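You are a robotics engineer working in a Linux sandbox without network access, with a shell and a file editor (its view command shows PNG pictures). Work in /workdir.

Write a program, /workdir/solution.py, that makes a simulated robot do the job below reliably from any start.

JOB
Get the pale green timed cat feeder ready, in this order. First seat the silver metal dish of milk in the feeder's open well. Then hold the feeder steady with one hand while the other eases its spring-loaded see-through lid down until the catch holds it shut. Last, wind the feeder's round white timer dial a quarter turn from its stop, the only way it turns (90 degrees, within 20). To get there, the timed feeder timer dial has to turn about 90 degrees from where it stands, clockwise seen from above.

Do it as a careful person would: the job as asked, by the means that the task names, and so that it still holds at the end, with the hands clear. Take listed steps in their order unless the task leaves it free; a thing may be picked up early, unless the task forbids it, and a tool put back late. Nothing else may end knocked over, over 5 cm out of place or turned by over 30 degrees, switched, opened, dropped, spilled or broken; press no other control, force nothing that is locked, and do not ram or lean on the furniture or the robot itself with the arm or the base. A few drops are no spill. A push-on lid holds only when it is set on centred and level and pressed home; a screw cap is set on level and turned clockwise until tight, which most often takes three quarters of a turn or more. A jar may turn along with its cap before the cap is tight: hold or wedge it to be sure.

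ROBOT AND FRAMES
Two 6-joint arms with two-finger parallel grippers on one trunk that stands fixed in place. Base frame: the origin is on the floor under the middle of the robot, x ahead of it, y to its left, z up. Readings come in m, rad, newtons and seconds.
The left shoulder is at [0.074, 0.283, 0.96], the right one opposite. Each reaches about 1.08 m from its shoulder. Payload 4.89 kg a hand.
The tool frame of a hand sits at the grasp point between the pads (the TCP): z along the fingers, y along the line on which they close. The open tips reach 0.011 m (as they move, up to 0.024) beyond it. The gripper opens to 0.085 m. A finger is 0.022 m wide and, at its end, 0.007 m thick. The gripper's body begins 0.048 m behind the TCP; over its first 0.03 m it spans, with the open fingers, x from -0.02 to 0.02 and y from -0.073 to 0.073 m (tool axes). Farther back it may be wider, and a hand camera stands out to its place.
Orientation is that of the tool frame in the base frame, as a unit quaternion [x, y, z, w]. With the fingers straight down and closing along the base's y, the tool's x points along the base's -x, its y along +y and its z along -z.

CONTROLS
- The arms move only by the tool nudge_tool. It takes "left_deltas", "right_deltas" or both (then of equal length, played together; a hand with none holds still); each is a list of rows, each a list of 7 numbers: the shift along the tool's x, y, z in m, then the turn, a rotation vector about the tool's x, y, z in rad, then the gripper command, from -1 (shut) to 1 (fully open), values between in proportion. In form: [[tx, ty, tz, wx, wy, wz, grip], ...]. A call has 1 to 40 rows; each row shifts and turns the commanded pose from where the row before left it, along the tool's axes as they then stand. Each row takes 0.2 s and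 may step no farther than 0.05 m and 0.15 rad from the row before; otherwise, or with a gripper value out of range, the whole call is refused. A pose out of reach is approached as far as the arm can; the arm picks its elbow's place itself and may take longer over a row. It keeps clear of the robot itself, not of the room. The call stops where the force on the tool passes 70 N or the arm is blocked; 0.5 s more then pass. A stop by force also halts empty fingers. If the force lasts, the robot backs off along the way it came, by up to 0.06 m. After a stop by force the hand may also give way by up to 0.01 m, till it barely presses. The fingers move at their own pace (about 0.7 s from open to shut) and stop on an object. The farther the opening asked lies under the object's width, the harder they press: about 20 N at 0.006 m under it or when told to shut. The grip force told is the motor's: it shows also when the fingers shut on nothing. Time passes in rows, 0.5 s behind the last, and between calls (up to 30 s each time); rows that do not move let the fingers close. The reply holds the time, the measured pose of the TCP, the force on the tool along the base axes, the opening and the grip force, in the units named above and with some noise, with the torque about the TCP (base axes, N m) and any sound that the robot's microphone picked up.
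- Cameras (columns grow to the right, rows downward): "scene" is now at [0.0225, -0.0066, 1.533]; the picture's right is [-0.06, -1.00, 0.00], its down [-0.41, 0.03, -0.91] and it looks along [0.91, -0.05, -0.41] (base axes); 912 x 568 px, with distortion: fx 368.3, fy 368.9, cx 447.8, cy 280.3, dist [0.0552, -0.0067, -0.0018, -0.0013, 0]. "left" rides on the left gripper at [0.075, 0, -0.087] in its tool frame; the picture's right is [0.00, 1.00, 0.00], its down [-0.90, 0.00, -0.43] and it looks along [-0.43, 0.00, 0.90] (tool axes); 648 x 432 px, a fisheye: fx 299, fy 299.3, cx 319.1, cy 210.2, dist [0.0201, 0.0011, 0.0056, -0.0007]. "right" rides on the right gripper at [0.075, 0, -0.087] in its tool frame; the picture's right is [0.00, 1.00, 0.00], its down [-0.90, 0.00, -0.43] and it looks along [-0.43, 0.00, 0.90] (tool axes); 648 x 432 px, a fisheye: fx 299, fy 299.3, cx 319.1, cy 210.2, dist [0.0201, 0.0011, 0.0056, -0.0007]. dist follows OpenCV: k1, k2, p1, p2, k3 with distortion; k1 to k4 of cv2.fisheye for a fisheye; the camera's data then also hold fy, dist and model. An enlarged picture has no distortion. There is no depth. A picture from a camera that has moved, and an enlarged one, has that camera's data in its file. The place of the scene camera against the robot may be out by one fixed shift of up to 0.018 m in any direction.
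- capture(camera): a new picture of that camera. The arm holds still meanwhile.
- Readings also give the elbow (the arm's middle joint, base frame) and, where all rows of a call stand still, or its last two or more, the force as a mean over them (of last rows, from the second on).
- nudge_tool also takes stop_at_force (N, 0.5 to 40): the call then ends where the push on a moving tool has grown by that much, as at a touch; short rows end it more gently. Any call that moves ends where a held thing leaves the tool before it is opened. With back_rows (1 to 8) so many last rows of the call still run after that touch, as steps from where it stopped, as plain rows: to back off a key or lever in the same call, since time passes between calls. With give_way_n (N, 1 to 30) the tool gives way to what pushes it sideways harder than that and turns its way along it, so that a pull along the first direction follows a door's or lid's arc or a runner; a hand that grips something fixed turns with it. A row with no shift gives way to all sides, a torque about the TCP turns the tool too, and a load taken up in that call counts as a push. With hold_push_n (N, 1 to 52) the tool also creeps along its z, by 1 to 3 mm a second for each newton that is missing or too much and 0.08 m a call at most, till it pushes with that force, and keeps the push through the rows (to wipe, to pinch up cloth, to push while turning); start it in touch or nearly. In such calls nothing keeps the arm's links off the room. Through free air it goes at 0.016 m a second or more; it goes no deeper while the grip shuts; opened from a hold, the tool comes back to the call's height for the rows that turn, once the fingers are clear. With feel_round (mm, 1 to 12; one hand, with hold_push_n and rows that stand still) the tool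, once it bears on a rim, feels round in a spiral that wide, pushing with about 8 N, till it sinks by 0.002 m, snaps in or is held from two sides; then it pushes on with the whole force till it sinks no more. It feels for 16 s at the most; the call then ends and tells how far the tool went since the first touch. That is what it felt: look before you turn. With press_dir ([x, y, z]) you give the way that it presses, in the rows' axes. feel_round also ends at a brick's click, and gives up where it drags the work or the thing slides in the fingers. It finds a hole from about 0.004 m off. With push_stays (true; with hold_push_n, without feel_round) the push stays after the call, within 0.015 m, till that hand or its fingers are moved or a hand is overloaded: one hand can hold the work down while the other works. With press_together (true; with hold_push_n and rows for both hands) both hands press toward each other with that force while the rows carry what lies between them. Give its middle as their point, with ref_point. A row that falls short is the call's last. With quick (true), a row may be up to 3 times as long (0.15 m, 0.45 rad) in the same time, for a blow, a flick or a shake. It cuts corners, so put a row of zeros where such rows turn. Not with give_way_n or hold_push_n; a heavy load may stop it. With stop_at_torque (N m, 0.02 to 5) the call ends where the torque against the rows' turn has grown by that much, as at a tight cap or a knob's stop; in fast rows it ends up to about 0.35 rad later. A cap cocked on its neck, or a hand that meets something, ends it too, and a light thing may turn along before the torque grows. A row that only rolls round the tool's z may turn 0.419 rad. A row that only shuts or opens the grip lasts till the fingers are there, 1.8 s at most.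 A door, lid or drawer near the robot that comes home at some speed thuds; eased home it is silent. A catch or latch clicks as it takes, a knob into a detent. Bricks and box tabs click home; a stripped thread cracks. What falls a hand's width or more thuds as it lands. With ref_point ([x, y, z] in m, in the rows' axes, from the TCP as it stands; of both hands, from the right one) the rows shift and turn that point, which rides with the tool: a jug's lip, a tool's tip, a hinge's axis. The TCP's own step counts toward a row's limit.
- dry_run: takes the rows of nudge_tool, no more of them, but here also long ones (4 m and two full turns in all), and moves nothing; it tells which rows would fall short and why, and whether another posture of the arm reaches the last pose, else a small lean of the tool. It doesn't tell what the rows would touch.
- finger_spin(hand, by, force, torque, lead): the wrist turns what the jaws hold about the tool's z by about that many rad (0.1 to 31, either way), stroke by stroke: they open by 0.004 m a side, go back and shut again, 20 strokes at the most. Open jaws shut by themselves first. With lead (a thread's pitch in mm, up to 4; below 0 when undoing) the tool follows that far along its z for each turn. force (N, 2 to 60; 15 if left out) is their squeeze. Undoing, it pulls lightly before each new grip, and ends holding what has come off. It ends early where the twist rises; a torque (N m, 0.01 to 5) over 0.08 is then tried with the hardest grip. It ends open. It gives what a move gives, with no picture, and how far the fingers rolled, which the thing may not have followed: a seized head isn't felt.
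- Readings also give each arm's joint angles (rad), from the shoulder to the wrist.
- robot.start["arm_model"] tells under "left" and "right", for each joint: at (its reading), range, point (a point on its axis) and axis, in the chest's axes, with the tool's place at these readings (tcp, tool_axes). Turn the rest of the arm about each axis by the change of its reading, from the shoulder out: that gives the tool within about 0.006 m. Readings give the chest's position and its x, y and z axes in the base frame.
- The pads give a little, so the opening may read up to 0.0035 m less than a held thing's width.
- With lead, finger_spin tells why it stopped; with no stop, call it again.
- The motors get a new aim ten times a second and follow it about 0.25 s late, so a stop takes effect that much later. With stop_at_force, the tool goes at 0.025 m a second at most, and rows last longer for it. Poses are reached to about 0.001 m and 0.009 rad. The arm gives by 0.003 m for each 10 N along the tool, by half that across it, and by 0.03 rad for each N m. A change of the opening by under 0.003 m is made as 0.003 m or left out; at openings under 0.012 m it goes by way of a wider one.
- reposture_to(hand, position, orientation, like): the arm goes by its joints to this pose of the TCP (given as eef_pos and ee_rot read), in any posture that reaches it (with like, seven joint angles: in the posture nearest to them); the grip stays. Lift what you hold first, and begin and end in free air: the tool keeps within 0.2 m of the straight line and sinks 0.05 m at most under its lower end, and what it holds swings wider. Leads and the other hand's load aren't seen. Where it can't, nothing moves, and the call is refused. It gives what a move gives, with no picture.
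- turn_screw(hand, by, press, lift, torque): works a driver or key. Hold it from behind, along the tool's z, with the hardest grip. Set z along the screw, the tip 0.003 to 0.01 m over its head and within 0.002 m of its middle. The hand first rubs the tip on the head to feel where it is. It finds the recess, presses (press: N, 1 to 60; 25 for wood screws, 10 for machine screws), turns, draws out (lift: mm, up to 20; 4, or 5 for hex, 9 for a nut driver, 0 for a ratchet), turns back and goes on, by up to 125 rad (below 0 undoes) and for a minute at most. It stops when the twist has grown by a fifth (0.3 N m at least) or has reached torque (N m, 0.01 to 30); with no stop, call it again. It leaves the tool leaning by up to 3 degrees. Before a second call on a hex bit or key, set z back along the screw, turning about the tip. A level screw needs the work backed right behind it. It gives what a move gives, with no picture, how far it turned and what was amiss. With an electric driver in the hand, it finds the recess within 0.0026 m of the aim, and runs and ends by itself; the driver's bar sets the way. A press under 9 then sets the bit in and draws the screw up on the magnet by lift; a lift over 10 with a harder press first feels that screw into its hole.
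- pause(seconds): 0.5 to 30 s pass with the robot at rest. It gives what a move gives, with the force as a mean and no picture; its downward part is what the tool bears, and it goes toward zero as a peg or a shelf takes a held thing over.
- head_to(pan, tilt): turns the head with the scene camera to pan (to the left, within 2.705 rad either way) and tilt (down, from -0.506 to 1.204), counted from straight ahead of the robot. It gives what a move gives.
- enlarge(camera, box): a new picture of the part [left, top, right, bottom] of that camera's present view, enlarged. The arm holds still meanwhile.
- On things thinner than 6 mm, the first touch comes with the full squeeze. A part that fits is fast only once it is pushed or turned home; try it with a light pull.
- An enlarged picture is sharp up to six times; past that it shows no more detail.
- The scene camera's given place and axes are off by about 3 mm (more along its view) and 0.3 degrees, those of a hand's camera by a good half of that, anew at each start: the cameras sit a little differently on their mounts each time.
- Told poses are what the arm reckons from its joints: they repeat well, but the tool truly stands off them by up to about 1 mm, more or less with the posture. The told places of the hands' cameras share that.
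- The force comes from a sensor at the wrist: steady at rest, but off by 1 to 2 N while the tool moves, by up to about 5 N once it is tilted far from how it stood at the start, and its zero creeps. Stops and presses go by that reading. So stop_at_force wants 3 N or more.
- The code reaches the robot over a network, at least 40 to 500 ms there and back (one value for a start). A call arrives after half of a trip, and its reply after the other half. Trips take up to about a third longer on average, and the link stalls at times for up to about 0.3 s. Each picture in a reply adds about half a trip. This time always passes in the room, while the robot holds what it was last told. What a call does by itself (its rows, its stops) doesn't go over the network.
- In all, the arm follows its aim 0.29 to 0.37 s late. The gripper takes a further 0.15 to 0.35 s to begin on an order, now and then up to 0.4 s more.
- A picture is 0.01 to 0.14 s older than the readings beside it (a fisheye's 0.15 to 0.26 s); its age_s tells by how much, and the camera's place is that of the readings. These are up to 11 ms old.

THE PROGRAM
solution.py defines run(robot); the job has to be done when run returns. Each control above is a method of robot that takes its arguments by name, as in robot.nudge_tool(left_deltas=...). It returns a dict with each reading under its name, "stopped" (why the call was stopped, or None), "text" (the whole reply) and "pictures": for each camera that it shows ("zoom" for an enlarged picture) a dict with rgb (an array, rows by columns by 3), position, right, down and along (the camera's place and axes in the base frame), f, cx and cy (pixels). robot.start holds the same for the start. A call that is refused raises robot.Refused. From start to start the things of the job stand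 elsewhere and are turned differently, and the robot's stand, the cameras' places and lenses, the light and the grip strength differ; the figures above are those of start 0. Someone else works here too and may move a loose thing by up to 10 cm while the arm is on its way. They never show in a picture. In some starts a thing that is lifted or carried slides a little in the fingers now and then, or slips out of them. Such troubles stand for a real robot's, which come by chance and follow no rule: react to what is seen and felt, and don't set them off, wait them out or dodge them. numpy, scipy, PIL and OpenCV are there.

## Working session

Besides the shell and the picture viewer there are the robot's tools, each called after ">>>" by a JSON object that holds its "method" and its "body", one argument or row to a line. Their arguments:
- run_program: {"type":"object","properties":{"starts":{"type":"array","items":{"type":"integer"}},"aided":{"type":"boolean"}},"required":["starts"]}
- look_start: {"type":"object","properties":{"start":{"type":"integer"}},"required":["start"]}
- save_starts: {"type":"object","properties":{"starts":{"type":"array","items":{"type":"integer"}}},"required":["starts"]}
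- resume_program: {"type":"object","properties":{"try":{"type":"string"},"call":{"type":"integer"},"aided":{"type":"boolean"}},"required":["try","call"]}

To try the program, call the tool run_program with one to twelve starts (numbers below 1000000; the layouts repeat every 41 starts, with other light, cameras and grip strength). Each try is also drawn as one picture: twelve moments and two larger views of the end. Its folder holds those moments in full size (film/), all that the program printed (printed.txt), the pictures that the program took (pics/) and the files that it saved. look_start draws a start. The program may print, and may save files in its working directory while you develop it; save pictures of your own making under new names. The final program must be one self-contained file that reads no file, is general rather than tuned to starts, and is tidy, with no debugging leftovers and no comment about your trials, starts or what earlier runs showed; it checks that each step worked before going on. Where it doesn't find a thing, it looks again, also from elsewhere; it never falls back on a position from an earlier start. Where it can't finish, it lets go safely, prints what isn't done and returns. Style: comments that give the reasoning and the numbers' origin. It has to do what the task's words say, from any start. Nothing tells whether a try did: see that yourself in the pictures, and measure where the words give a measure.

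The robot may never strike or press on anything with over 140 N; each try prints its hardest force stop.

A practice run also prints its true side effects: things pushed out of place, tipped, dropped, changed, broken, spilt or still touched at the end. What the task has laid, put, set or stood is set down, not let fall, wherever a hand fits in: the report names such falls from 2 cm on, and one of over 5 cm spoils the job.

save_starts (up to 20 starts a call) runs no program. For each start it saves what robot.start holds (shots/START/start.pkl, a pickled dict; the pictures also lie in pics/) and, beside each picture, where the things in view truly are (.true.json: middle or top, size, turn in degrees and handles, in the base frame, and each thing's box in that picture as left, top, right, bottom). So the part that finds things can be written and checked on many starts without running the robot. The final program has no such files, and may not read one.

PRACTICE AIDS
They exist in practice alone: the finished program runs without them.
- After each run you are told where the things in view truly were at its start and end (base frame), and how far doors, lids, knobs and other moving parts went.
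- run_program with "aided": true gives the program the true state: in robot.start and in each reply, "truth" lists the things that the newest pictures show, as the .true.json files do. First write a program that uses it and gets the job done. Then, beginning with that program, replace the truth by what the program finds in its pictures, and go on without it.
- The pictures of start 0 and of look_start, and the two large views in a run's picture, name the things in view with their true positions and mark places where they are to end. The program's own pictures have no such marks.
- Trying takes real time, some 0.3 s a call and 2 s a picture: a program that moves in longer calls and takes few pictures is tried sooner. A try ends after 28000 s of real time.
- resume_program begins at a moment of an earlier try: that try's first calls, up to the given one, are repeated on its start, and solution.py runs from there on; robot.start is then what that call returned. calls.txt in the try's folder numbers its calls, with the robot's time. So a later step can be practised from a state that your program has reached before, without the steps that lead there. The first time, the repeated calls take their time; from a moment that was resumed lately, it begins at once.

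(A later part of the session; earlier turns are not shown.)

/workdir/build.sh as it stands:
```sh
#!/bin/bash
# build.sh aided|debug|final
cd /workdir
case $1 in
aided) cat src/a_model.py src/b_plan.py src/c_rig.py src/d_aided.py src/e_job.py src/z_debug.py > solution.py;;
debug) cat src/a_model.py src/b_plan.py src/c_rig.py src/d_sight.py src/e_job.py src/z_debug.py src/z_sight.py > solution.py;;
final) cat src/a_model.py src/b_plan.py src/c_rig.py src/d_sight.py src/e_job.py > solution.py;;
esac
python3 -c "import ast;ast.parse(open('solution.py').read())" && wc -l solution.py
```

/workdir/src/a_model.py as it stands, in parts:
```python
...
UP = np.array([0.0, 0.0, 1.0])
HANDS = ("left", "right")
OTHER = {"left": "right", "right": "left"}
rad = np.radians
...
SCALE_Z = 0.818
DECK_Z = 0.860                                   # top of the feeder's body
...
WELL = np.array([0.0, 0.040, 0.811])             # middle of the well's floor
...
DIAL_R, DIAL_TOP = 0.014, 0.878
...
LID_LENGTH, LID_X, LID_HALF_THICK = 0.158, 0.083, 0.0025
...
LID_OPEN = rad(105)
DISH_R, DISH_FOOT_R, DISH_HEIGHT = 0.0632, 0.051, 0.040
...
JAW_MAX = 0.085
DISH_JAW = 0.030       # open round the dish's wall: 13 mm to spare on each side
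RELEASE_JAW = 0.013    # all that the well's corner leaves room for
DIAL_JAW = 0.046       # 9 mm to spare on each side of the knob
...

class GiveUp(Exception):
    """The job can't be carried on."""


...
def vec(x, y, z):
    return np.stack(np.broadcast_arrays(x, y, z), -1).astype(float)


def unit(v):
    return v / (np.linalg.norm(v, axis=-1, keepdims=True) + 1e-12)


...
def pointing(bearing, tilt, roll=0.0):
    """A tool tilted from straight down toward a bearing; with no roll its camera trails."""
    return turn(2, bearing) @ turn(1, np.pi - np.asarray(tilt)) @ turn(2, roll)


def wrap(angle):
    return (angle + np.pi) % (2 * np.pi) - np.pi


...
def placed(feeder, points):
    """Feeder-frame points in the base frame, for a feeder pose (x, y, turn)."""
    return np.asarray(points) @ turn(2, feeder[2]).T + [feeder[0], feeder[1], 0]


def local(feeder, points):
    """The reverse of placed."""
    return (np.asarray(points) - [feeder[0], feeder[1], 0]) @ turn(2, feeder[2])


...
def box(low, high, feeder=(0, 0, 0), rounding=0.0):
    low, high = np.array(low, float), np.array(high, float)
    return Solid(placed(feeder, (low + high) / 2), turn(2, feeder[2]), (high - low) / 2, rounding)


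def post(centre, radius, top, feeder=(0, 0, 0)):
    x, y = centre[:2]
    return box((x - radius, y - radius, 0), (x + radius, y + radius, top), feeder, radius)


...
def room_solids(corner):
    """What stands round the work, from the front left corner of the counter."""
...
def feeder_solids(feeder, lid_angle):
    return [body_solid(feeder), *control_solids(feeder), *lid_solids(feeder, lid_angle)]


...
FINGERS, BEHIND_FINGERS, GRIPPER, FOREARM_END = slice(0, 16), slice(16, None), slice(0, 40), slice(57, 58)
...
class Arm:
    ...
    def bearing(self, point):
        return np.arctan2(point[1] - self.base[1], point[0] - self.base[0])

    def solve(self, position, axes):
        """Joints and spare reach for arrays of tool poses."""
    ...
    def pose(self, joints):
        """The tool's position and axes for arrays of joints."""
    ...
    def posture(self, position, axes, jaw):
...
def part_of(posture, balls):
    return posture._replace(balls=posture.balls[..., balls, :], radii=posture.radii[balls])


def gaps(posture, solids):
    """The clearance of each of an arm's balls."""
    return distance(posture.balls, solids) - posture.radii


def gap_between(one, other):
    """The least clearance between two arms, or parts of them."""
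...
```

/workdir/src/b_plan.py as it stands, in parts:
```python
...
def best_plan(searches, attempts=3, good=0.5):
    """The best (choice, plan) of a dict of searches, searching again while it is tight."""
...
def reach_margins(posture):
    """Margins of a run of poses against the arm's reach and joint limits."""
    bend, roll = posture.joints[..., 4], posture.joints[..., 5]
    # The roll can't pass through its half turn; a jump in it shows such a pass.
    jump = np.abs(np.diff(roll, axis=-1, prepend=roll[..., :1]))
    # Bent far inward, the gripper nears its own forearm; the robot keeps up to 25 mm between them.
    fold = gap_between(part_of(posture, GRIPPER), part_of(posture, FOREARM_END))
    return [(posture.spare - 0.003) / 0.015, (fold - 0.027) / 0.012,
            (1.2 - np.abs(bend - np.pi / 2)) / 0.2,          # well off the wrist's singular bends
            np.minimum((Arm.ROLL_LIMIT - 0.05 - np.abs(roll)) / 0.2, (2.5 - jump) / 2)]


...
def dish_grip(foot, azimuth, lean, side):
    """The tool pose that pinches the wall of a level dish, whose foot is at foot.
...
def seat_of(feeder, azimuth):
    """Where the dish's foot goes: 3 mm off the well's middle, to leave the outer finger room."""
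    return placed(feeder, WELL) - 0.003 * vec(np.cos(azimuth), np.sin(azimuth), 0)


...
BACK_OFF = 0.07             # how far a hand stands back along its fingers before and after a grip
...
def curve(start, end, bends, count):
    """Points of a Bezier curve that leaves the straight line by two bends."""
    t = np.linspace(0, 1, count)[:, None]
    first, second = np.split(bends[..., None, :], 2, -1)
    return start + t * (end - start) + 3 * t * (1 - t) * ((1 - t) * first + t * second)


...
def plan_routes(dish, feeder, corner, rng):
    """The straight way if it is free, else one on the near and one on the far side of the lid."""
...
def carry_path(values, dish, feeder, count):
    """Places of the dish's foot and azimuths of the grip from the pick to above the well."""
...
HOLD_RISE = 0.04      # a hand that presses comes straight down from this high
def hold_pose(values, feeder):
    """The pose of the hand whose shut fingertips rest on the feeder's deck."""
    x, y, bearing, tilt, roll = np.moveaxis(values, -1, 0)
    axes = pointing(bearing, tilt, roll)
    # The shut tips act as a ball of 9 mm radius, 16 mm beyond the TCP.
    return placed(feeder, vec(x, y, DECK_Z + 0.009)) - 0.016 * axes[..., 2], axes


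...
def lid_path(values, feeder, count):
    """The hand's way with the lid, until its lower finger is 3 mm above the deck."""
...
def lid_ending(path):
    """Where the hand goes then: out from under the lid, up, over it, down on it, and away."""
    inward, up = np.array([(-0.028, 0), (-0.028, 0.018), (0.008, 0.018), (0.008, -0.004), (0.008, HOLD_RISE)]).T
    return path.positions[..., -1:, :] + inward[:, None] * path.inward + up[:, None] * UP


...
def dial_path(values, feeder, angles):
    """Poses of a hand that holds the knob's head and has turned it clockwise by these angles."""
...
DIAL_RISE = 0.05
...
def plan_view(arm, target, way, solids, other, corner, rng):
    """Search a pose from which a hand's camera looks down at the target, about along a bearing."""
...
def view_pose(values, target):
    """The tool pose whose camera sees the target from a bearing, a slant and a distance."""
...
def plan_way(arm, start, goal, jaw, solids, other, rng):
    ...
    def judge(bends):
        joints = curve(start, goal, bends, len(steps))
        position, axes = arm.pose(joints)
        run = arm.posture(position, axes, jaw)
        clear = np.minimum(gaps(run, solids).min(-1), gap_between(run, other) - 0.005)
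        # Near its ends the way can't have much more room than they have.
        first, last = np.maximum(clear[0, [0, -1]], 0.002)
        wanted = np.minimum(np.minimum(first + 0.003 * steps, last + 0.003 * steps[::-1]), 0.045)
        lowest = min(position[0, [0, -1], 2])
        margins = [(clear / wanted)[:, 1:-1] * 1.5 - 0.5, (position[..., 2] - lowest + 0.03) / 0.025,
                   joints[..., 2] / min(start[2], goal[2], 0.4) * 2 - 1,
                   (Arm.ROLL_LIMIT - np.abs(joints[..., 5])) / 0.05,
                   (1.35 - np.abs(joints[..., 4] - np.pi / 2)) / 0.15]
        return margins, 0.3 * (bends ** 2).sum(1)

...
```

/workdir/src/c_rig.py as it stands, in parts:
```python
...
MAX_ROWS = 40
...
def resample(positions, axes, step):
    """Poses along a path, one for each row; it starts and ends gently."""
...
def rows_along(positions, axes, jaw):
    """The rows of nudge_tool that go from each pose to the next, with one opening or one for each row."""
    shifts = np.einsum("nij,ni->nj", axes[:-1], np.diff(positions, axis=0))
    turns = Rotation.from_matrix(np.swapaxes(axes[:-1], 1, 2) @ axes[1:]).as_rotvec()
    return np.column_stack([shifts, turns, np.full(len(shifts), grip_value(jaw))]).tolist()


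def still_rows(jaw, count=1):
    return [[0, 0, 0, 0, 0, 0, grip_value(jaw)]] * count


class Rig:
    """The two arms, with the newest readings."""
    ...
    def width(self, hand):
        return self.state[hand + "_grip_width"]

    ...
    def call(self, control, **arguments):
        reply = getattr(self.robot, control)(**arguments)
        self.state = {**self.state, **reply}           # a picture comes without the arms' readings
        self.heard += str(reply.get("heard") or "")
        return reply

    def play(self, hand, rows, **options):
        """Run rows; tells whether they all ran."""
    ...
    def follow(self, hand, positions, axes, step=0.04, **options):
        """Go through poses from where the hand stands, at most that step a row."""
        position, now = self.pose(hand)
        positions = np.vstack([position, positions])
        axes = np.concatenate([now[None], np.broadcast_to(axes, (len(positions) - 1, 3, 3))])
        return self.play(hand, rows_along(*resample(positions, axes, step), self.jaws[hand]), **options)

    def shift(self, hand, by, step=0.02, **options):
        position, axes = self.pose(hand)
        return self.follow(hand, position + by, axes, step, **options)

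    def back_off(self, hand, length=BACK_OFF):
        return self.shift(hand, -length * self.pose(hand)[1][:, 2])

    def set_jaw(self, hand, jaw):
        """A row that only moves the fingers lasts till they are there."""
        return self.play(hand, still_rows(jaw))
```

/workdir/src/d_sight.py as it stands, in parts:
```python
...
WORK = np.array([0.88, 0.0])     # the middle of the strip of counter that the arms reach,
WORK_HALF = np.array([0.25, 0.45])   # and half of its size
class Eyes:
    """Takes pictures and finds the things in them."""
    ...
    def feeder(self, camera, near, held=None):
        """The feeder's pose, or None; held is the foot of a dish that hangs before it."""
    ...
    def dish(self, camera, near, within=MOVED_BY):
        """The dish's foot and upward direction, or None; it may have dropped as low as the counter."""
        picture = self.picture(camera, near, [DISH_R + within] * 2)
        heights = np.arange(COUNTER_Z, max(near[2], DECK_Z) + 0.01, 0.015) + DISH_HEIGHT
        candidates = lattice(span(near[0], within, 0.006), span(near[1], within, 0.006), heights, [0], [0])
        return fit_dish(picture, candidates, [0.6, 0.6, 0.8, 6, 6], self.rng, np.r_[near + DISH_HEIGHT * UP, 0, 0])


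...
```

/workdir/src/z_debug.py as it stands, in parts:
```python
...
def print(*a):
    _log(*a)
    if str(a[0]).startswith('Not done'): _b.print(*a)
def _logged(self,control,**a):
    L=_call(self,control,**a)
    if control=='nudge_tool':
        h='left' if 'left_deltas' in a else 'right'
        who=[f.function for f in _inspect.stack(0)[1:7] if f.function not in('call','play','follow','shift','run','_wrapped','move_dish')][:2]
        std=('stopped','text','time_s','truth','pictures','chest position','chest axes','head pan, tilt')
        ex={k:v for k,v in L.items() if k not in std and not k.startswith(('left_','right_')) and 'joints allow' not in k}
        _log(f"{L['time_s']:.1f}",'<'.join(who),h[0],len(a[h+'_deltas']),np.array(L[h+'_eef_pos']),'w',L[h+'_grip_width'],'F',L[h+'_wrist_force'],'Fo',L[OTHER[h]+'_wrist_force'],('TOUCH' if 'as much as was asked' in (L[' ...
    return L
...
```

```bash
cd /workdir && python3 - <<'EOF'
p='src/a_model.py'; s=open(p).read()
s=s.replace('''class GiveUp(Exception):
    """The job can't be carried on."""
''','''class Setback(Exception):
    """A step has gone wrong, but can be planned and tried anew."""


class GiveUp(Exception):
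    """The job can't be carried on."""
''')
s+='''

def own_gap(posture):
    """Bent far inward, the gripper nears its own forearm; the robot keeps up to 25 mm between them."""
    return gap_between(part_of(posture, GRIPPER), part_of(posture, FOREARM_END)) - 0.025
'''
open(p,'w').write(s)
p='src/b_plan.py'; s=open(p).read()
s=s.replace('''    # Bent far inward, the gripper nears its own forearm; the robot keeps up to 25 mm between them.
    fold = gap_between(part_of(posture, GRIPPER), part_of(posture, FOREARM_END))
    return [(posture.spare - 0.003) / 0.015, (fold - 0.027) / 0.012,
''','''    return [(posture.spare - 0.003) / 0.015, (own_gap(posture) - 0.002) / 0.012,
''')
s=s.replace("clear = np.minimum(gaps(run, solids).min(-1), gap_between(run, other) - 0.005)","clear = np.min([gaps(run, solids).min(-1), gap_between(run, other) - 0.005, own_gap(run)], 0)")
open(p,'w').write(s)

p='src/c_rig.py'; s=open(p).read()
s=s.replace('''        """Go through poses from where the hand stands, at most that step a row."""''','''        """Go through poses from where the hand stands, at most that step a row; tells whether it got there."""''')
s=s.replace('''        return self.play(hand, rows_along(*resample(positions, axes, step), self.jaws[hand]), **options)
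''','''        return (self.play(hand, rows_along(*resample(positions, axes, step), self.jaws[hand]), **options)
                and np.linalg.norm(self.pose(hand)[0] - positions[-1]) < 0.01)

    def touch(self, hand, position, axes, force):
        """Creep toward a pose that lies beyond a surface; tells whether the hand met it."""
        self.follow(hand, position, axes, 0.0017, stop_at_force=force)
        return bool(self.state["stopped"])
''')
open(p,'w').write(s)
EOF
cat > src/e_job.py <<'EOF'


# ------------------------------------------------------------------ the job

PARK = {hand: (np.array([0.45, side * 0.40, 1.15]), pointing(-side * 0.5, 0.5))
        for hand, side in (("left", 1), ("right", -1))}    # out of the scene camera's view of the work
TOUCH = 5             # N: above the force sensor's error on the move
HOLD_PUSH = 8         # N: several times what the lid takes
DIAL_AIM = rad(100)   # the timer runs back from the moment it is let go,
DIAL_RUN = rad(4)     # by this much a second
ATTEMPTS = 6          # for each step


def moved(before, after):
    """How far the feeder's far corners lie from where they were."""
    return np.linalg.norm(after[:2] - before[:2]) + 0.14 * abs(wrap(after[2] - before[2]))


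class Job:
    """What is believed of the things, and the steps. A step that fails raises Setback and may be called again."""

    def __init__(self, robot):
        self.rig = Rig(robot)
        self.arms = self.rig.arms
        self.eyes = Eyes(self.rig)
        self.rng = np.random.default_rng(0)
        self.corner = self.feeder = self.dish = None
        self.dish_up = UP
        self.in_hand = self.trail = None       # the held dish's foot in the tool frame; the way it has come
        self.lid_angle = LID_OPEN

    # -- going places

    def solids(self):
        # Until the counter is found, all ahead of the robot counts as filled to the open lid's height.
        solids = [box((0.6, -2, 0), (2, 2, 1.03))] if self.corner is None else room_solids(self.corner)
        if self.feeder is not None:
            solids += feeder_solids(self.feeder, self.lid_angle)
        if self.dish is not None:
            solids.append(post(self.dish, DISH_R, self.dish[2] + DISH_HEIGHT))
        return solids

    def travel(self, hand, position, axes, jaw):
        """Take an empty hand to a pose by a way that touches nothing."""
        rig, arm = self.rig, self.arms[hand]
        start, goal = rig.posture(hand).joints, arm.solve(position, axes)[0]
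        # The fingers shut before they set out; they may open on the way, if it is a long one.
        if jaw < rig.jaws[hand] or np.abs(goal - start).max() < 0.3:
            rig.set_jaw(hand, jaw)
        _, plan = best_plan({hand: partial(plan_way, arm, start, goal, jaw, self.solids(),
                                           rig.posture(OTHER[hand]), self.rng)}, attempts=4)
        if plan is None:
            raise Setback(f"the {hand} hand has no free way")
        rig.jaws[hand] = jaw
        if not rig.follow(hand, *arm.pose(curve(start, goal, plan.values, 60)[1:])):
            raise Setback(f"the {hand} hand was held up on its way")

    def park(self, hand):
        if np.linalg.norm(self.rig.pose(hand)[0] - PARK[hand][0]) > 0.02:
            self.travel(hand, *PARK[hand], self.rig.jaws[hand])

    def view(self, hand, target, swing):
        """Bring a hand's camera over a place; tells whether it has a pose for that."""
        arm = self.arms[hand]
        plan = plan_view(arm, target, arm.bearing(target) + swing, self.solids(),
                         self.rig.posture(OTHER[hand]), self.corner, self.rng)
        if plan.worst < 0.3:
            return False
        self.travel(hand, *view_pose(plan.values, target), JAW_MAX)
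        return True

    def leave(self, hand, jaw, **options):
        """Open the fingers and take the hand up and back, in one call."""
        position, axes = self.rig.pose(hand)
        back = 0.04 * unit((self.arms[hand].base - position) * [1, 1, 0])
        way = position + np.array([0 * UP, DIAL_RISE * UP, (DIAL_RISE + 0.03) * UP + back])
        rows = still_rows(jaw) + rows_along(*resample(way, np.array([axes] * 3), 0.04), jaw)
        self.rig.play(hand, rows, **options)

    def let_go(self):
        """Take both hands off the work."""
        for hand in HANDS:
            if self.rig.pose(hand)[0][2] < DECK_Z + LID_LENGTH:
                self.leave(hand, DIAL_JAW if self.holds_dial(hand) else self.rig.jaws[hand], stop_at_force=2 * TOUCH)

    # -- finding things

    def survey(self):
        """Find the counter, the feeder and the dish with the scene camera."""
        for hand in HANDS:
            self.park(hand)
        for pan, tilt in ((0.05, 0.6), (0.25, 0.5), (-0.2, 0.7), (0.1, 0.75)):
            self.rig.call("head_to", pan=pan, tilt=tilt)
            found = self.eyes.survey()
            if found is None:
                continue
            self.corner, self.feeder, self.dish = found
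            # The scene camera is up to 25 mm out, a hand's camera 3 mm. More means that the feeder was moved.
            if self.check_feeder((), HANDS) < 0.035:
                shift = np.r_[(self.feeder - found[1])[:2], 0]
                self.eyes.scene_shift += shift
                self.corner, self.dish = self.corner + shift[:2], self.dish + shift
                return
        raise Setback("the feeder and the dish are not in sight")

    def look_for(self, find, target, cameras, free_hands):
        """Look with the cameras as they stand, then with the free hands from three sides."""
        for camera in cameras:
            found = find(camera)
            if found is not None:
                return found
        for hand in free_hands:
            self.park(hand)
        for swing in (0, 0.7, -0.7):
            for hand in free_hands:
                if self.view(hand, target, swing):
                    found = find(hand)
                    self.park(hand)
                    if found is not None:
                        return found
        return None

    def check_feeder(self, cameras, free_hands):
        """Find the feeder anew; tells how far it was from the belief."""
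        held = None if self.in_hand is None else self.dish
        found = self.look_for(lambda camera: self.eyes.feeder(camera, self.feeder, held),
                              placed(self.feeder, [0, 0, DECK_Z]), cameras, free_hands)
        if found is None:
            raise Setback("the feeder is not in sight")
        shift, self.feeder = moved(self.feeder, found), found
        return shift

    def confirm_feeder(self, hand):
        """A last look before a hand closes in: a small error is corrected, a greater one wants a new plan."""
        if self.check_feeder((hand, "scene"), (OTHER[hand],)) > 0.012:
            raise Setback("the feeder has moved")

    def check_dish(self, hand):
        """Find the dish anew, when no hand holds it; tells how far it was from the belief."""
        found = (self.look_for(lambda camera: self.eyes.dish(camera, self.dish), self.dish, (hand,), HANDS)
                 or self.eyes.dish("scene", np.r_[WORK, SCALE_Z], WORK_HALF.max()))
        if found is None:
            raise Setback("the dish is not in sight")
        shift = np.linalg.norm(found[0] - self.dish)
        self.dish, self.dish_up = found
        return shift

    # -- the dish

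    def dish_is_seated(self):
        """Caught on the well's edge, it would lie 20 mm higher or more, and aslant."""
        offset = local(self.feeder, self.dish) - WELL
        return np.abs(offset[:2]).max() < 0.025 and offset[2] < 0.012 and self.dish_up[2] > np.cos(rad(10))

    def plan_dish(self, grips, dish, held=None):
        routes = plan_routes(dish, self.feeder, self.corner, self.rng)
        return best_plan({(hand, side, i): partial(plan_dish, self.arms[hand], side, route, dish, self.feeder,
                                                   self.corner, self.rng, held)
                          for hand, side in grips for i, route in enumerate(routes)}, good=0.3)

    def seat_dish(self):
        choice, plan = self.plan_dish([(hand, side) for hand in HANDS for side in (1, -1)], self.dish)
        if plan is None:
            raise Setback("neither arm can bring the dish to the well")
        hand, side, _ = choice
        self.park(OTHER[hand])
        if self.take_dish(hand, side, plan.values):
            try:
                self.bring_dish(hand, side, plan.values)
            finally:
                self.release_dish(hand)
            self.check_feeder((hand, "scene"), HANDS)
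            self.check_dish(hand)
        if not self.dish_is_seated():
            raise Setback("the dish is not in the well")

    def holds_dish(self, hand):
        """Shut on the wall the fingers read 3 to 5 mm, on nothing 0."""
        return 0.001 < self.rig.width(hand) < 0.009

    def take_dish(self, hand, side, values):
        """Pinch the dish's wall; tells whether it is in the fingers."""
        rig = self.rig
        pick, _, lean = values[:3]
        position, axes = dish_grip(self.dish, pick, lean, side)
        ready = position - BACK_OFF * axes[:, 2]
        self.travel(hand, ready, axes, DISH_JAW)
        shifts = self.check_feeder(("scene", hand), (OTHER[hand],)), self.check_dish(hand)
        if max(*shifts, np.linalg.norm(rig.pose(hand)[0] - ready)) > 0.015 or self.dish_is_seated():
            return False
        # A dish that has slipped onto an edge lies aslant, with its rim higher or lower on this side.
        foot = self.dish - DISH_R * (vec(np.cos(pick), np.sin(pick), 0) @ self.dish_up) * UP
        position, axes = dish_grip(foot, pick, lean, side)
        rig.follow(hand, position - 0.04 * axes[:, 2], axes, 0.015)
        if rig.follow(hand, position, axes, 0.005, stop_at_force=TOUCH):
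            rig.set_jaw(hand, 0)
            if self.holds_dish(hand):
                self.dish, self.in_hand = foot, (foot - position) @ axes
                self.trail = position[None], axes[None]
                return True
            rig.set_jaw(hand, DISH_JAW)
        rig.back_off(hand)
        self.check_dish(hand)
        return False

    def move_dish(self, hand, positions, axes, step, **options):
        """Move the hand that holds the dish; tells whether it got there with the dish."""
        arrived = self.rig.follow(hand, positions, axes, step, **options)
        position, axes = self.rig.pose(hand)
        self.dish = position + axes @ self.in_hand
        return arrived and self.holds_dish(hand)

    def bring_dish(self, hand, side, values):
        """Carry the dish to above the well and lower it, until it stands there or has slipped away."""
        start = self.dish
        for _ in range(3):
            feet, azimuths = carry_path(values, start, self.feeder, 40)
            positions, axes = dish_grip(feet, azimuths, values[2], side)
            self.trail = np.vstack([self.trail[0], positions]), np.vstack([self.trail[1], axes])
            if not (self.move_dish(hand, positions[0], axes[0], 0.008)
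                    and self.move_dish(hand, positions, axes, 0.02)):
                return
            if self.check_feeder((hand, "scene"), (OTHER[hand],)) < 0.015 and self.lower_dish(hand, values[1]):
                return
            # The feeder was moved, or the dish met its edge: go on from here.
            start = np.r_[self.dish[:2], SCALE_Z]
            _, plan = self.plan_dish([(hand, side)], start, held=values[1:3])
            if plan is None or not self.holds_dish(hand):
                return
            values = plan.values

    def lower_dish(self, hand, azimuth):
        """Lower the dish until it touches; tells whether that was on the well's floor."""
        position, axes = self.rig.pose(hand)
        seen = self.eyes.dish(hand, self.dish, 0.03)
        if seen and np.linalg.norm(seen[0] - self.dish) > 0.007:      # it has slid in the fingers
            self.in_hand = (seen[0] - position) @ axes
        seat = seat_of(self.feeder, azimuth) - axes @ self.in_hand
        self.move_dish(hand, np.r_[seat[:2], position[2]], axes, 0.01)
        if self.move_dish(hand, seat + 0.012 * UP, axes, 0.005, stop_at_force=TOUCH):
            self.move_dish(hand, seat - 0.01 * UP, axes, 0.0015, stop_at_force=TOUCH - 1)
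        # The dish can only meet the well's edge while it is 25 mm or more above the floor.
        if self.dish[2] > WELL[2] + 0.022:
            return False
        self.trail = None
        return True

    def release_dish(self, hand):
        """Let go; a dish that doesn't stand in the well first goes back the way it came."""
        if self.trail is not None and self.holds_dish(hand):
            positions, axes = self.trail
            reached = np.linalg.norm(positions - self.rig.pose(hand)[0], axis=1).argmin()
            way = slice(max(reached, 1), 0, -1)
            if self.move_dish(hand, positions[way], axes[way], 0.015):
                self.move_dish(hand, positions[0] - 0.01 * UP, axes[0], 0.0015, stop_at_force=TOUCH - 1)
        self.in_hand = self.trail = None
        self.rig.set_jaw(hand, RELEASE_JAW)
        self.rig.back_off(hand)

    # -- the lid

    def shut_lid(self):
        if self.lid_angle == 0:
            return
        holder, plan = best_plan({hand: partial(plan_shutting, self.arms[hand], self.arms[OTHER[hand]],
                                                self.feeder, self.corner, self.rng) for hand in HANDS}, attempts=5)
        if plan is None:
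            raise Setback("the lid is out of reach")
        hold, lid = plan.values
        self.park(OTHER[holder])
        self.hold_feeder(holder, hold)
        try:
            self.ease_lid(OTHER[holder], lid)
        finally:
            self.rig.shift(holder, HOLD_RISE * UP)

    def hold_feeder(self, hand, values):
        """Press the shut fingertips on the feeder's deck and leave them there."""
        rig = self.rig
        position, axes = hold_pose(values, self.feeder)
        self.travel(hand, position + HOLD_RISE * UP, axes, 0)
        self.confirm_feeder(hand)
        position, axes = hold_pose(values, self.feeder)
        rig.follow(hand, position + 0.014 * UP, axes, 0.01)
        if not rig.touch(hand, position - 0.012 * UP, axes, TOUCH - 1):
            rig.follow(hand, position + HOLD_RISE * UP, axes, 0.01)
            raise Setback("the holding hand found no feeder under it")
        rig.play(hand, still_rows(0, 5), hold_push_n=HOLD_PUSH, push_stays=True, press_dir=(axes.T @ -UP).tolist())

    def ease_lid(self, hand, values):
        """Take the lid down between the open fingers, slip out from under it and press it home."""
        rig = self.rig
        path = lid_path(values, self.feeder, MAX_ROWS + 1)
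        first, last = path.axes[[0, -1]]
        self.travel(hand, path.positions[0] - BACK_OFF * first[:, 2], first, JAW_MAX)
        rig.heard = ""
        if (rig.follow(hand, path.positions[0], first, 0.005, stop_at_force=TOUCH)
                and rig.play(hand, rows_along(path.positions, path.axes, path.jaws[1:]), stop_at_force=2 * TOUCH)):
            out, up, over, down, away = lid_ending(path)
            rig.follow(hand, out, last, 0.002)
            rig.follow(hand, [up, over], last, 0.008)
            rig.touch(hand, down, last, TOUCH + 2)
            rig.follow(hand, away, last, 0.015)
        else:
            rig.back_off(hand, step=0.005)
        if "click" not in rig.heard:
            raise Setback("the lid's catch did not take")
        self.lid_angle = 0
        self.park(hand)

    # -- the dial

    def plan_strokes(self):
        """One stroke if an arm can swing that far round the dial, else two or three."""
        options = []
        for count in (1, 2, 3):
            stroke = (DIAL_AIM + (count - 1) * 2.5 * DIAL_RUN) / count      # a new grip takes about 2.5 s
            hand, plan = best_plan({hand: partial(plan_dial, self.arms[hand], self.feeder, self.corner,
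                                                  stroke, self.rng) for hand in HANDS}, attempts=1)
            if plan:
                options.append((plan.worst, hand, plan.values, count, stroke))
                if plan.worst > 0.35:
                    break
        if not options:
            raise Setback("the dial is out of reach")
        return max(options, key=lambda option: option[0])[1:]

    def holds_dial(self, hand):
        return abs(self.rig.width(hand) - 2 * DIAL_R) < 0.005 and self.rig.jaws[hand] == 0

    def take_dial(self, hand, values):
        rig = self.rig
        [position], [axes] = dial_path(values, self.feeder, np.zeros(1))
        self.travel(hand, position + DIAL_RISE * UP, axes, DIAL_JAW)
        self.confirm_feeder(hand)
        [position], [axes] = dial_path(values, self.feeder, np.zeros(1))
        rig.follow(hand, position + 0.03 * UP, axes, 0.01)
        if rig.follow(hand, position, axes, 0.005, stop_at_force=TOUCH):
            rig.set_jaw(hand, 0)
            if self.holds_dial(hand):
                return
            rig.set_jaw(hand, DIAL_JAW)
        rig.follow(hand, position + DIAL_RISE * UP, axes, 0.015)
        raise Setback("the dial could not be gripped")

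    def wind_dial(self):
        rig = self.rig
        hand, values, count, stroke = self.plan_strokes()
        self.park(OTHER[hand])
        self.take_dial(hand, values)
        wound = 0
        for left in range(count, 0, -1):
            part = stroke if left > 1 else min(DIAL_AIM - wound, stroke + rad(5))
            positions, axes = dial_path(values, self.feeder, np.linspace(0, part, 20))
            if not (rig.follow(hand, positions[1:], axes[1:]) and self.holds_dial(hand)):
                raise GiveUp("the dial did not follow the fingers, and how far it stands is not known")
            wound += part
            if left > 1:
                began = rig.state["time_s"]
                back = rows_along(*resample(positions[::-1], axes[::-1], 0.04), DIAL_JAW)
                rig.play(hand, still_rows(DIAL_JAW) + back + still_rows(0))
                wound -= DIAL_RUN * (rig.state["time_s"] - began - 1.2)     # the fingers hold it for 1.2 s of that
        self.leave(hand, DIAL_JAW)


def attempt(step, setbacks):
    """Try a step until it works."""
    for _ in range(ATTEMPTS):
        try:
            return step()
        except setbacks as setback:
            reason = str(setback)
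            print(f"Setback: {reason}")
    raise GiveUp(reason)


def run(robot):
    job = Job(robot)
    steps = [("finding the things", job.survey), ("seating the dish", job.seat_dish),
             ("shutting the lid", job.shut_lid), ("winding the dial", job.wind_dial)]
    for done, (_, step) in enumerate(steps):
        try:
            attempt(step, (Setback, robot.Refused))
        except GiveUp as reason:
            print(f"Not done: {', '.join(name for name, _ in steps[done:])} ({reason})")
            job.let_go()
            return
EOF
python3 - <<'EOF'
p='/workdir/src/c_rig.py'; s=open(p).read()
s=s.replace('''    def back_off(self, hand, length=BACK_OFF):
        return self.shift(hand, -length * self.pose(hand)[1][:, 2])''','''    def back_off(self, hand, step=0.02):
        return self.shift(hand, -BACK_OFF * self.pose(hand)[1][:, 2], step)''')
s=s.replace('''    def shift(self, hand, by, step=0.02, **options):
        position, axes = self.pose(hand)
        return self.follow(hand, position + by, axes, step, **options)''','''    def shift(self, hand, by, step=0.02):
        position, axes = self.pose(hand)
        return self.follow(hand, position + by, axes, step)''')
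open(p,'w').write(s)
p='/workdir/src/z_debug.py'; s=open(p).read()
s=s.replace("startswith('Not done')","startswith(('Not done','Setback'))").replace("'move_dish')","'move_dish','touch','attempt')")
open(p,'w').write(s)
EOF
./build.sh debug
```

```text
1474 solution.py
```

>>> {"method": "run_program", "body": {
  "starts": [62,49,65,73,50,46],
  "aided": true
}}

```text
start 62: the program ran to its end; ended at 135 s after 52 calls; force stops 0; side effects: none; picture: runs/021_start62/film.png
truly, at the start (base frame, m): feeder dish middle [0.895, -0.234, 0.838], turned -90.0 degrees; timed feeder well top [0.933, 0.082, 0.811], turned 129.0 degrees; timed feeder middle [0.964, 0.107, 0.83], turned 129.0 degrees; timed feeder lid middle [0.854, 0.018, 0.942], turned to 105.0 degrees (shut 0.0, open 105.0); timed feeder timer dial middle [1.05, 0.132, 0.872], turned to 0.0 degrees (shut 0.0, open 240.0)
truly, at the end (base frame, m): feeder dish middle [0.933, 0.084, 0.831], turned -129.0 degrees; timed feeder well top [0.934, 0.083, 0.811], turned 130.0 degrees; timed feeder middle [0.965, 0.109, 0.83], turned 130.0 degrees; timed feeder lid middle [0.932, 0.083, 0.865], turned to -0.0 degrees (shut 0.0, open 105.0); timed feeder timer dial middle [1.051, 0.135, 0.872], turned to 98.2 degrees (shut 0.0, open 240.0); timed feeder catch key middle [0.994, 0.198, 0.863], slid to -0.0 (shut 0.0, open 0.002); kibble jar middle [1.087, -0.15, 0.87], turned -90.0 degrees; cat basket middle [0.965, 0.565, 0.947], turned -90.0 degrees; food scale middle [0.877, -0.234, 0.809], turned -90.0 degrees
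truly, parts that move: timed feeder lid turns from 0 (shut) to 105 (open) degrees: 105 at the start, -0 to 105 on the way, -0 at the end; timed feeder timer dial turns from 0 (shut) to 240 (open) degrees: 0 at the start, 0 to 104.6 on the way, 98.2 at the end; timed feeder catch key slides from 0 (shut) to 2 (open) mm: -0 at the start, -0 to -0 on the way, -0 at the end; food scale tare button slides from 0 (shut) to 2 (open) mm: -0 at the start, -0 to -0 on the way, -0 at the end

start 49: the program ran to its end; ended at 129 s after 49 calls; force stops 0; side effects: none; picture: runs/021_start49/film.png
truly, at the start (base frame, m): feeder dish middle [0.839, -0.2, 0.838], turned -90.0 degrees; timed feeder well top [0.812, 0.052, 0.811], turned 140.0 degrees; timed feeder middle [0.838, 0.083, 0.83], turned 140.0 degrees; timed feeder lid middle [0.747, -0.025, 0.942], turned to 105.0 degrees (shut 0.0, open 105.0); timed feeder timer dial middle [0.918, 0.124, 0.872], turned to 0.0 degrees (shut 0.0, open 240.0)
truly, at the end (base frame, m): feeder dish middle [0.814, 0.053, 0.831], turned 165.0 degrees; timed feeder well top [0.812, 0.052, 0.811], turned 140.0 degrees; timed feeder middle [0.838, 0.083, 0.83], turned 140.0 degrees; timed feeder lid middle [0.811, 0.052, 0.865], turned to -0.0 degrees (shut 0.0, open 105.0); timed feeder timer dial middle [0.918, 0.124, 0.872], turned to 89.3 degrees (shut 0.0, open 240.0); timed feeder catch key middle [0.851, 0.177, 0.863], slid to -0.0 (shut 0.0, open 0.002); kibble jar middle [1.087, -0.15, 0.87], turned -90.0 degrees; food scale middle [0.821, -0.2, 0.809], turned -90.0 degrees; cat basket middle [0.965, 0.565, 0.947], turned -90.0 degrees; food scale tare button middle [0.735, -0.255,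 0.819], slid to -0.0 (shut 0.0, open 0.002)
truly, parts that move: timed feeder lid turns from 0 (shut) to 105 (open) degrees: 105 at the start, -0 to 105 on the way, -0 at the end; timed feeder timer dial turns from 0 (shut) to 240 (open) degrees: 0 at the start, 0 to 100.2 on the way, 89.3 at the end; timed feeder catch key slides from 0 (shut) to 2 (open) mm: -0 at the start, -0 to -0 on the way, -0 at the end; food scale tare button slides from 0 (shut) to 2 (open) mm: -0 at the start, -0 to -0 on the way, -0 at the end; spinning cat toy power switch turns from 0 (shut) to 24 (open) degrees: -0 at the start, -0 to -0 on the way, -0 at the end; spinning cat toy arm turns from 0 (shut) to 360 (open) degrees: 0 at the start, 0 to 0 on the way, 0 at the end; left cat cabinet door turns from 0 (shut) to 105 (open) degrees: 0 at the start, 0 to 0 on the way, 0 at the end

start 65: the program ran to its end; ended at 133 s after 50 calls; force stops 0; side effects: none; picture: runs/021_start65/film.png
truly, at the start (base frame, m): feeder dish middle [0.895, -0.009, 0.838], turned -90.0 degrees; timed feeder well top [0.901, 0.235, 0.811], turned -82.0 degrees; timed feeder middle [0.861, 0.229, 0.83], turned -82.0 degrees; timed feeder lid middle [1.001, 0.249, 0.942], turned to 105.0 degrees (shut 0.0, open 105.0); timed feeder timer dial middle [0.774, 0.251, 0.872], turned to 0.0 degrees (shut 0.0, open 240.0); timed feeder catch key middle [0.789, 0.168, 0.863], slid to -0.0 (shut 0.0, open 0.002)
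truly, at the end (base frame, m): feeder dish middle [0.898, 0.233, 0.831], turned -90.0 degrees; timed feeder well top [0.896, 0.234, 0.811], turned -81.0 degrees; timed feeder middle [0.856, 0.228, 0.83], turned -81.0 degrees; timed feeder lid middle [0.897, 0.234, 0.865], turned to -0.0 degrees (shut 0.0, open 105.0); timed feeder timer dial middle [0.769, 0.249, 0.872], turned to 93.1 degrees (shut 0.0, open 240.0); timed feeder catch key middle [0.785, 0.166, 0.863], slid to -0.0 (shut 0.0, open 0.002); food scale middle [0.877, -0.009, 0.809], turned -90.0 degrees; food scale tare button middle [0.791, -0.064, 0.819], slid to -0.0 (shut 0.0, open 0.002)
truly, parts that move: timed feeder lid turns from 0 (shut) to 105 (open) degrees: 105 at the start, -0 to 105 on the way, -0 at the end; timed feeder timer dial turns from 0 (shut) to 240 (open) degrees: 0 at the start, 0 to 100.6 on the way, 93.1 at the end; timed feeder catch key slides from 0 (shut) to 2 (open) mm: -0 at the start, -0 to -0 on the way, -0 at the end; food scale tare button slides from 0 (shut) to 2 (open) mm: -0 at the start, -0 to -0 on the way, -0 at the end; left cat cabinet door turns from 0 (shut) to 105 (open) degrees: 0 at the start, 0 to 0 on the way, 0 at the end

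start 73: the program ran to its end; ended at 123 s after 48 calls; force stops 0; side effects: none; picture: runs/021_start73/film.png
truly, at the start (base frame, m): feeder dish middle [0.895, -0.072, 0.838], turned -90.0 degrees; timed feeder well top [0.806, 0.186, 0.811], turned 96.0 degrees; timed feeder middle [0.846, 0.19, 0.83], turned 96.0 degrees; timed feeder lid middle [0.705, 0.176, 0.942], turned to 105.0 degrees (shut 0.0, open 105.0); timed feeder timer dial middle [0.932, 0.164, 0.872], turned to 0.0 degrees (shut 0.0, open 240.0); cat basket middle [0.965, 0.615, 0.947], turned -90.0 degrees
truly, at the end (base frame, m): feeder dish middle [0.807, 0.187, 0.831], turned -130.0 degrees; timed feeder well top [0.806, 0.186, 0.811], turned 96.0 degrees; timed feeder middle [0.845, 0.191, 0.83], turned 96.0 degrees; timed feeder lid middle [0.804, 0.187, 0.865], turned to -0.0 degrees (shut 0.0, open 105.0); timed feeder timer dial middle [0.932, 0.165, 0.872], turned to 93.7 degrees (shut 0.0, open 240.0); timed feeder catch key middle [0.919, 0.249, 0.863], slid to -0.0 (shut 0.0, open 0.002); food scale middle [0.877, -0.072, 0.809], turned -90.0 degrees; food scale tare button middle [0.791, -0.127, 0.819], slid to -0.0 (shut 0.0, open 0.002); kibble jar middle [1.087, -0.1, 0.87], turned -90.0 degrees; cat basket middle [0.965, 0.615, 0.947], turned -90.0 degrees
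truly, parts that move: timed feeder lid turns from 0 (shut) to 105 (open) degrees: 105 at the start, -0 to 105 on the way, -0 at the end; timed feeder timer dial turns from 0 (shut) to 240 (open) degrees: 0 at the start, 0 to 100.7 on the way, 93.7 at the end; timed feeder catch key slides from 0 (shut) to 2 (open) mm: -0 at the start, -0 to -0 on the way, -0 at the end; food scale tare button slides from 0 (shut) to 2 (open) mm: -0 at the start, -0 to -0 on the way, -0 at the end

start 50: the program ran to its end; ended at 149 s after 50 calls; force stops 0; side effects: none; picture: runs/021_start50/film.png
truly, at the start (base frame, m): feeder dish middle [0.895, -0.104, 0.838], turned -90.0 degrees; timed feeder well top [0.929, 0.115, 0.811], turned 145.0 degrees; timed feeder middle [0.952, 0.148, 0.83], turned 145.0 degrees; timed feeder lid middle [0.871, 0.032, 0.942], turned to 105.0 degrees (shut 0.0, open 105.0); timed feeder timer dial middle [1.028, 0.196, 0.872], turned to 0.0 degrees (shut 0.0, open 240.0)
truly, at the end (base frame, m): feeder dish middle [0.928, 0.113, 0.831], turned -136.0 degrees; timed feeder well top [0.929, 0.115, 0.811], turned 145.0 degrees; timed feeder middle [0.951, 0.148, 0.83], turned 145.0 degrees; timed feeder lid middle [0.927, 0.114, 0.865], turned to -0.0 degrees (shut 0.0, open 105.0); timed feeder timer dial middle [1.027, 0.196, 0.872], turned to 89.6 degrees (shut 0.0, open 240.0); timed feeder catch key middle [0.956, 0.242, 0.863], slid to -0.0 (shut 0.0, open 0.002); kibble jar middle [1.087, -0.1, 0.87], turned -90.0 degrees; food scale middle [0.877, -0.104, 0.809], turned -90.0 degrees; cat basket middle [0.965, 0.615, 0.947], turned -90.0 degrees; food scale tare button middle [0.791, -0.159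, 0.819], slid to -0.0 (shut 0.0, open 0.002)
truly, parts that move: timed feeder lid turns from 0 (shut) to 105 (open) degrees: 105 at the start, -0 to 105 on the way, -0 at the end; timed feeder timer dial turns from 0 (shut) to 240 (open) degrees: 0 at the start, 0 to 101.4 on the way, 89.6 at the end; timed feeder catch key slides from 0 (shut) to 2 (open) mm: -0 at the start, -0 to -0 on the way, -0 at the end; food scale tare button slides from 0 (shut) to 2 (open) mm: -0 at the start, -0 to -0 on the way, -0 at the end

start 46: the program ran to its end; ended at 130 s after 51 calls; force stops 0; side effects: none; picture: runs/021_start46/film.png
truly, at the start (base frame, m): feeder dish middle [0.845, -0.101, 0.838], turned -90.0 degrees; timed feeder well top [0.92, 0.197, 0.811], turned -91.0 degrees; timed feeder middle [0.88, 0.197, 0.83], turned -91.0 degrees; timed feeder lid middle [1.022, 0.195, 0.942], turned to 105.0 degrees (shut 0.0, open 105.0); timed feeder timer dial middle [0.797, 0.233, 0.872], turned to 0.0 degrees (shut 0.0, open 240.0)
truly, at the end (base frame, m): feeder dish middle [0.915, 0.196, 0.831], turned -90.0 degrees; timed feeder well top [0.918, 0.197, 0.811], turned -91.0 degrees; timed feeder middle [0.878, 0.198, 0.83], turned -91.0 degrees; timed feeder lid middle [0.919, 0.197, 0.865], turned to -0.0 degrees (shut 0.0, open 105.0); timed feeder timer dial middle [0.795, 0.234, 0.872], turned to 92.6 degrees (shut 0.0, open 240.0); timed feeder catch key middle [0.797, 0.149, 0.863], slid to -0.0 (shut 0.0, open 0.002); food scale middle [0.827, -0.101, 0.809], turned -90.0 degrees; cat basket middle [0.915, 0.615, 0.947], turned -90.0 degrees; food scale tare button middle [0.741, -0.156, 0.819], slid to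 -0.0 (shut 0.0, open 0.002)
truly, parts that move: timed feeder lid turns from 0 (shut) to 105 (open) degrees: 105 at the start, -0 to 105 on the way, -0 at the end; timed feeder timer dial turns from 0 (shut) to 240 (open) degrees: 0 at the start, 0 to 100.2 on the way, 92.6 at the end; timed feeder catch key slides from 0 (shut) to 2 (open) mm: -0 at the start, -0 to -0 on the way, -0 at the end; food scale tare button slides from 0 (shut) to 2 (open) mm: -0 at the start, -0 to -0 on the way, -0 at the end
```

```bash
cd /workdir; ls; cat build.sh; wc -l src/*; ls runs | tail -20
```

```text
a.txt
b.txt
build.sh
c.txt
cal.py
corner_test.py
corners.pkl
corners2.pkl
d.txt
dev.py
dish.txt
dry.py
dry2.py
dry3.py
lib0.py
lid.txt
lk.py
m0.png
m1.png
m2.png
m3.png
mont.py
o1.txt
o2.txt
o_corner.py
o_dial.py
o_lid.py
offl.py
pics
ps.py
ps2.py
ps3.py
runs
s105.txt
s62.txt
shots
sol_debug_v1.py
sol_debug_v2.py
solution.py
src
src_bak1
src_bak2
start0
strad.py
strad2.py
strad3.py
strad4.py
t1.py
t2.py
t3.py
tab.py
v.png
v0.png
v1.png
#!/bin/bash
# build.sh aided|debug|final
cd /workdir
case $1 in
aided) cat src/a_model.py src/b_plan.py src/c_rig.py src/d_aided.py src/e_job.py src/z_debug.py > solution.py;;
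debug) cat src/a_model.py src/b_plan.py src/c_rig.py src/d_sight.py src/e_job.py src/z_debug.py src/z_sight.py > solution.py;;
final) cat src/a_model.py src/b_plan.py src/c_rig.py src/d_sight.py src/e_job.py > solution.py;;
esac
python3 -c "import ast;ast.parse(open('solution.py').read())" && wc -l solution.py
  325 src/a_model.py
  345 src/b_plan.py
   91 src/c_rig.py
   51 src/d_aided.py
  266 src/d_sight.py
  387 src/e_job.py
   27 src/z_debug.py
   33 src/z_sight.py
 1525 total
015_start22
016_start22
016_start34
017_start22
018_start41
018_start43
018_start47
018_start49
018_start56
018_start62
018_start67
018_start76
019_start41
020_start41
021_start46
021_start49
021_start50
021_start62
021_start65
021_start73
```

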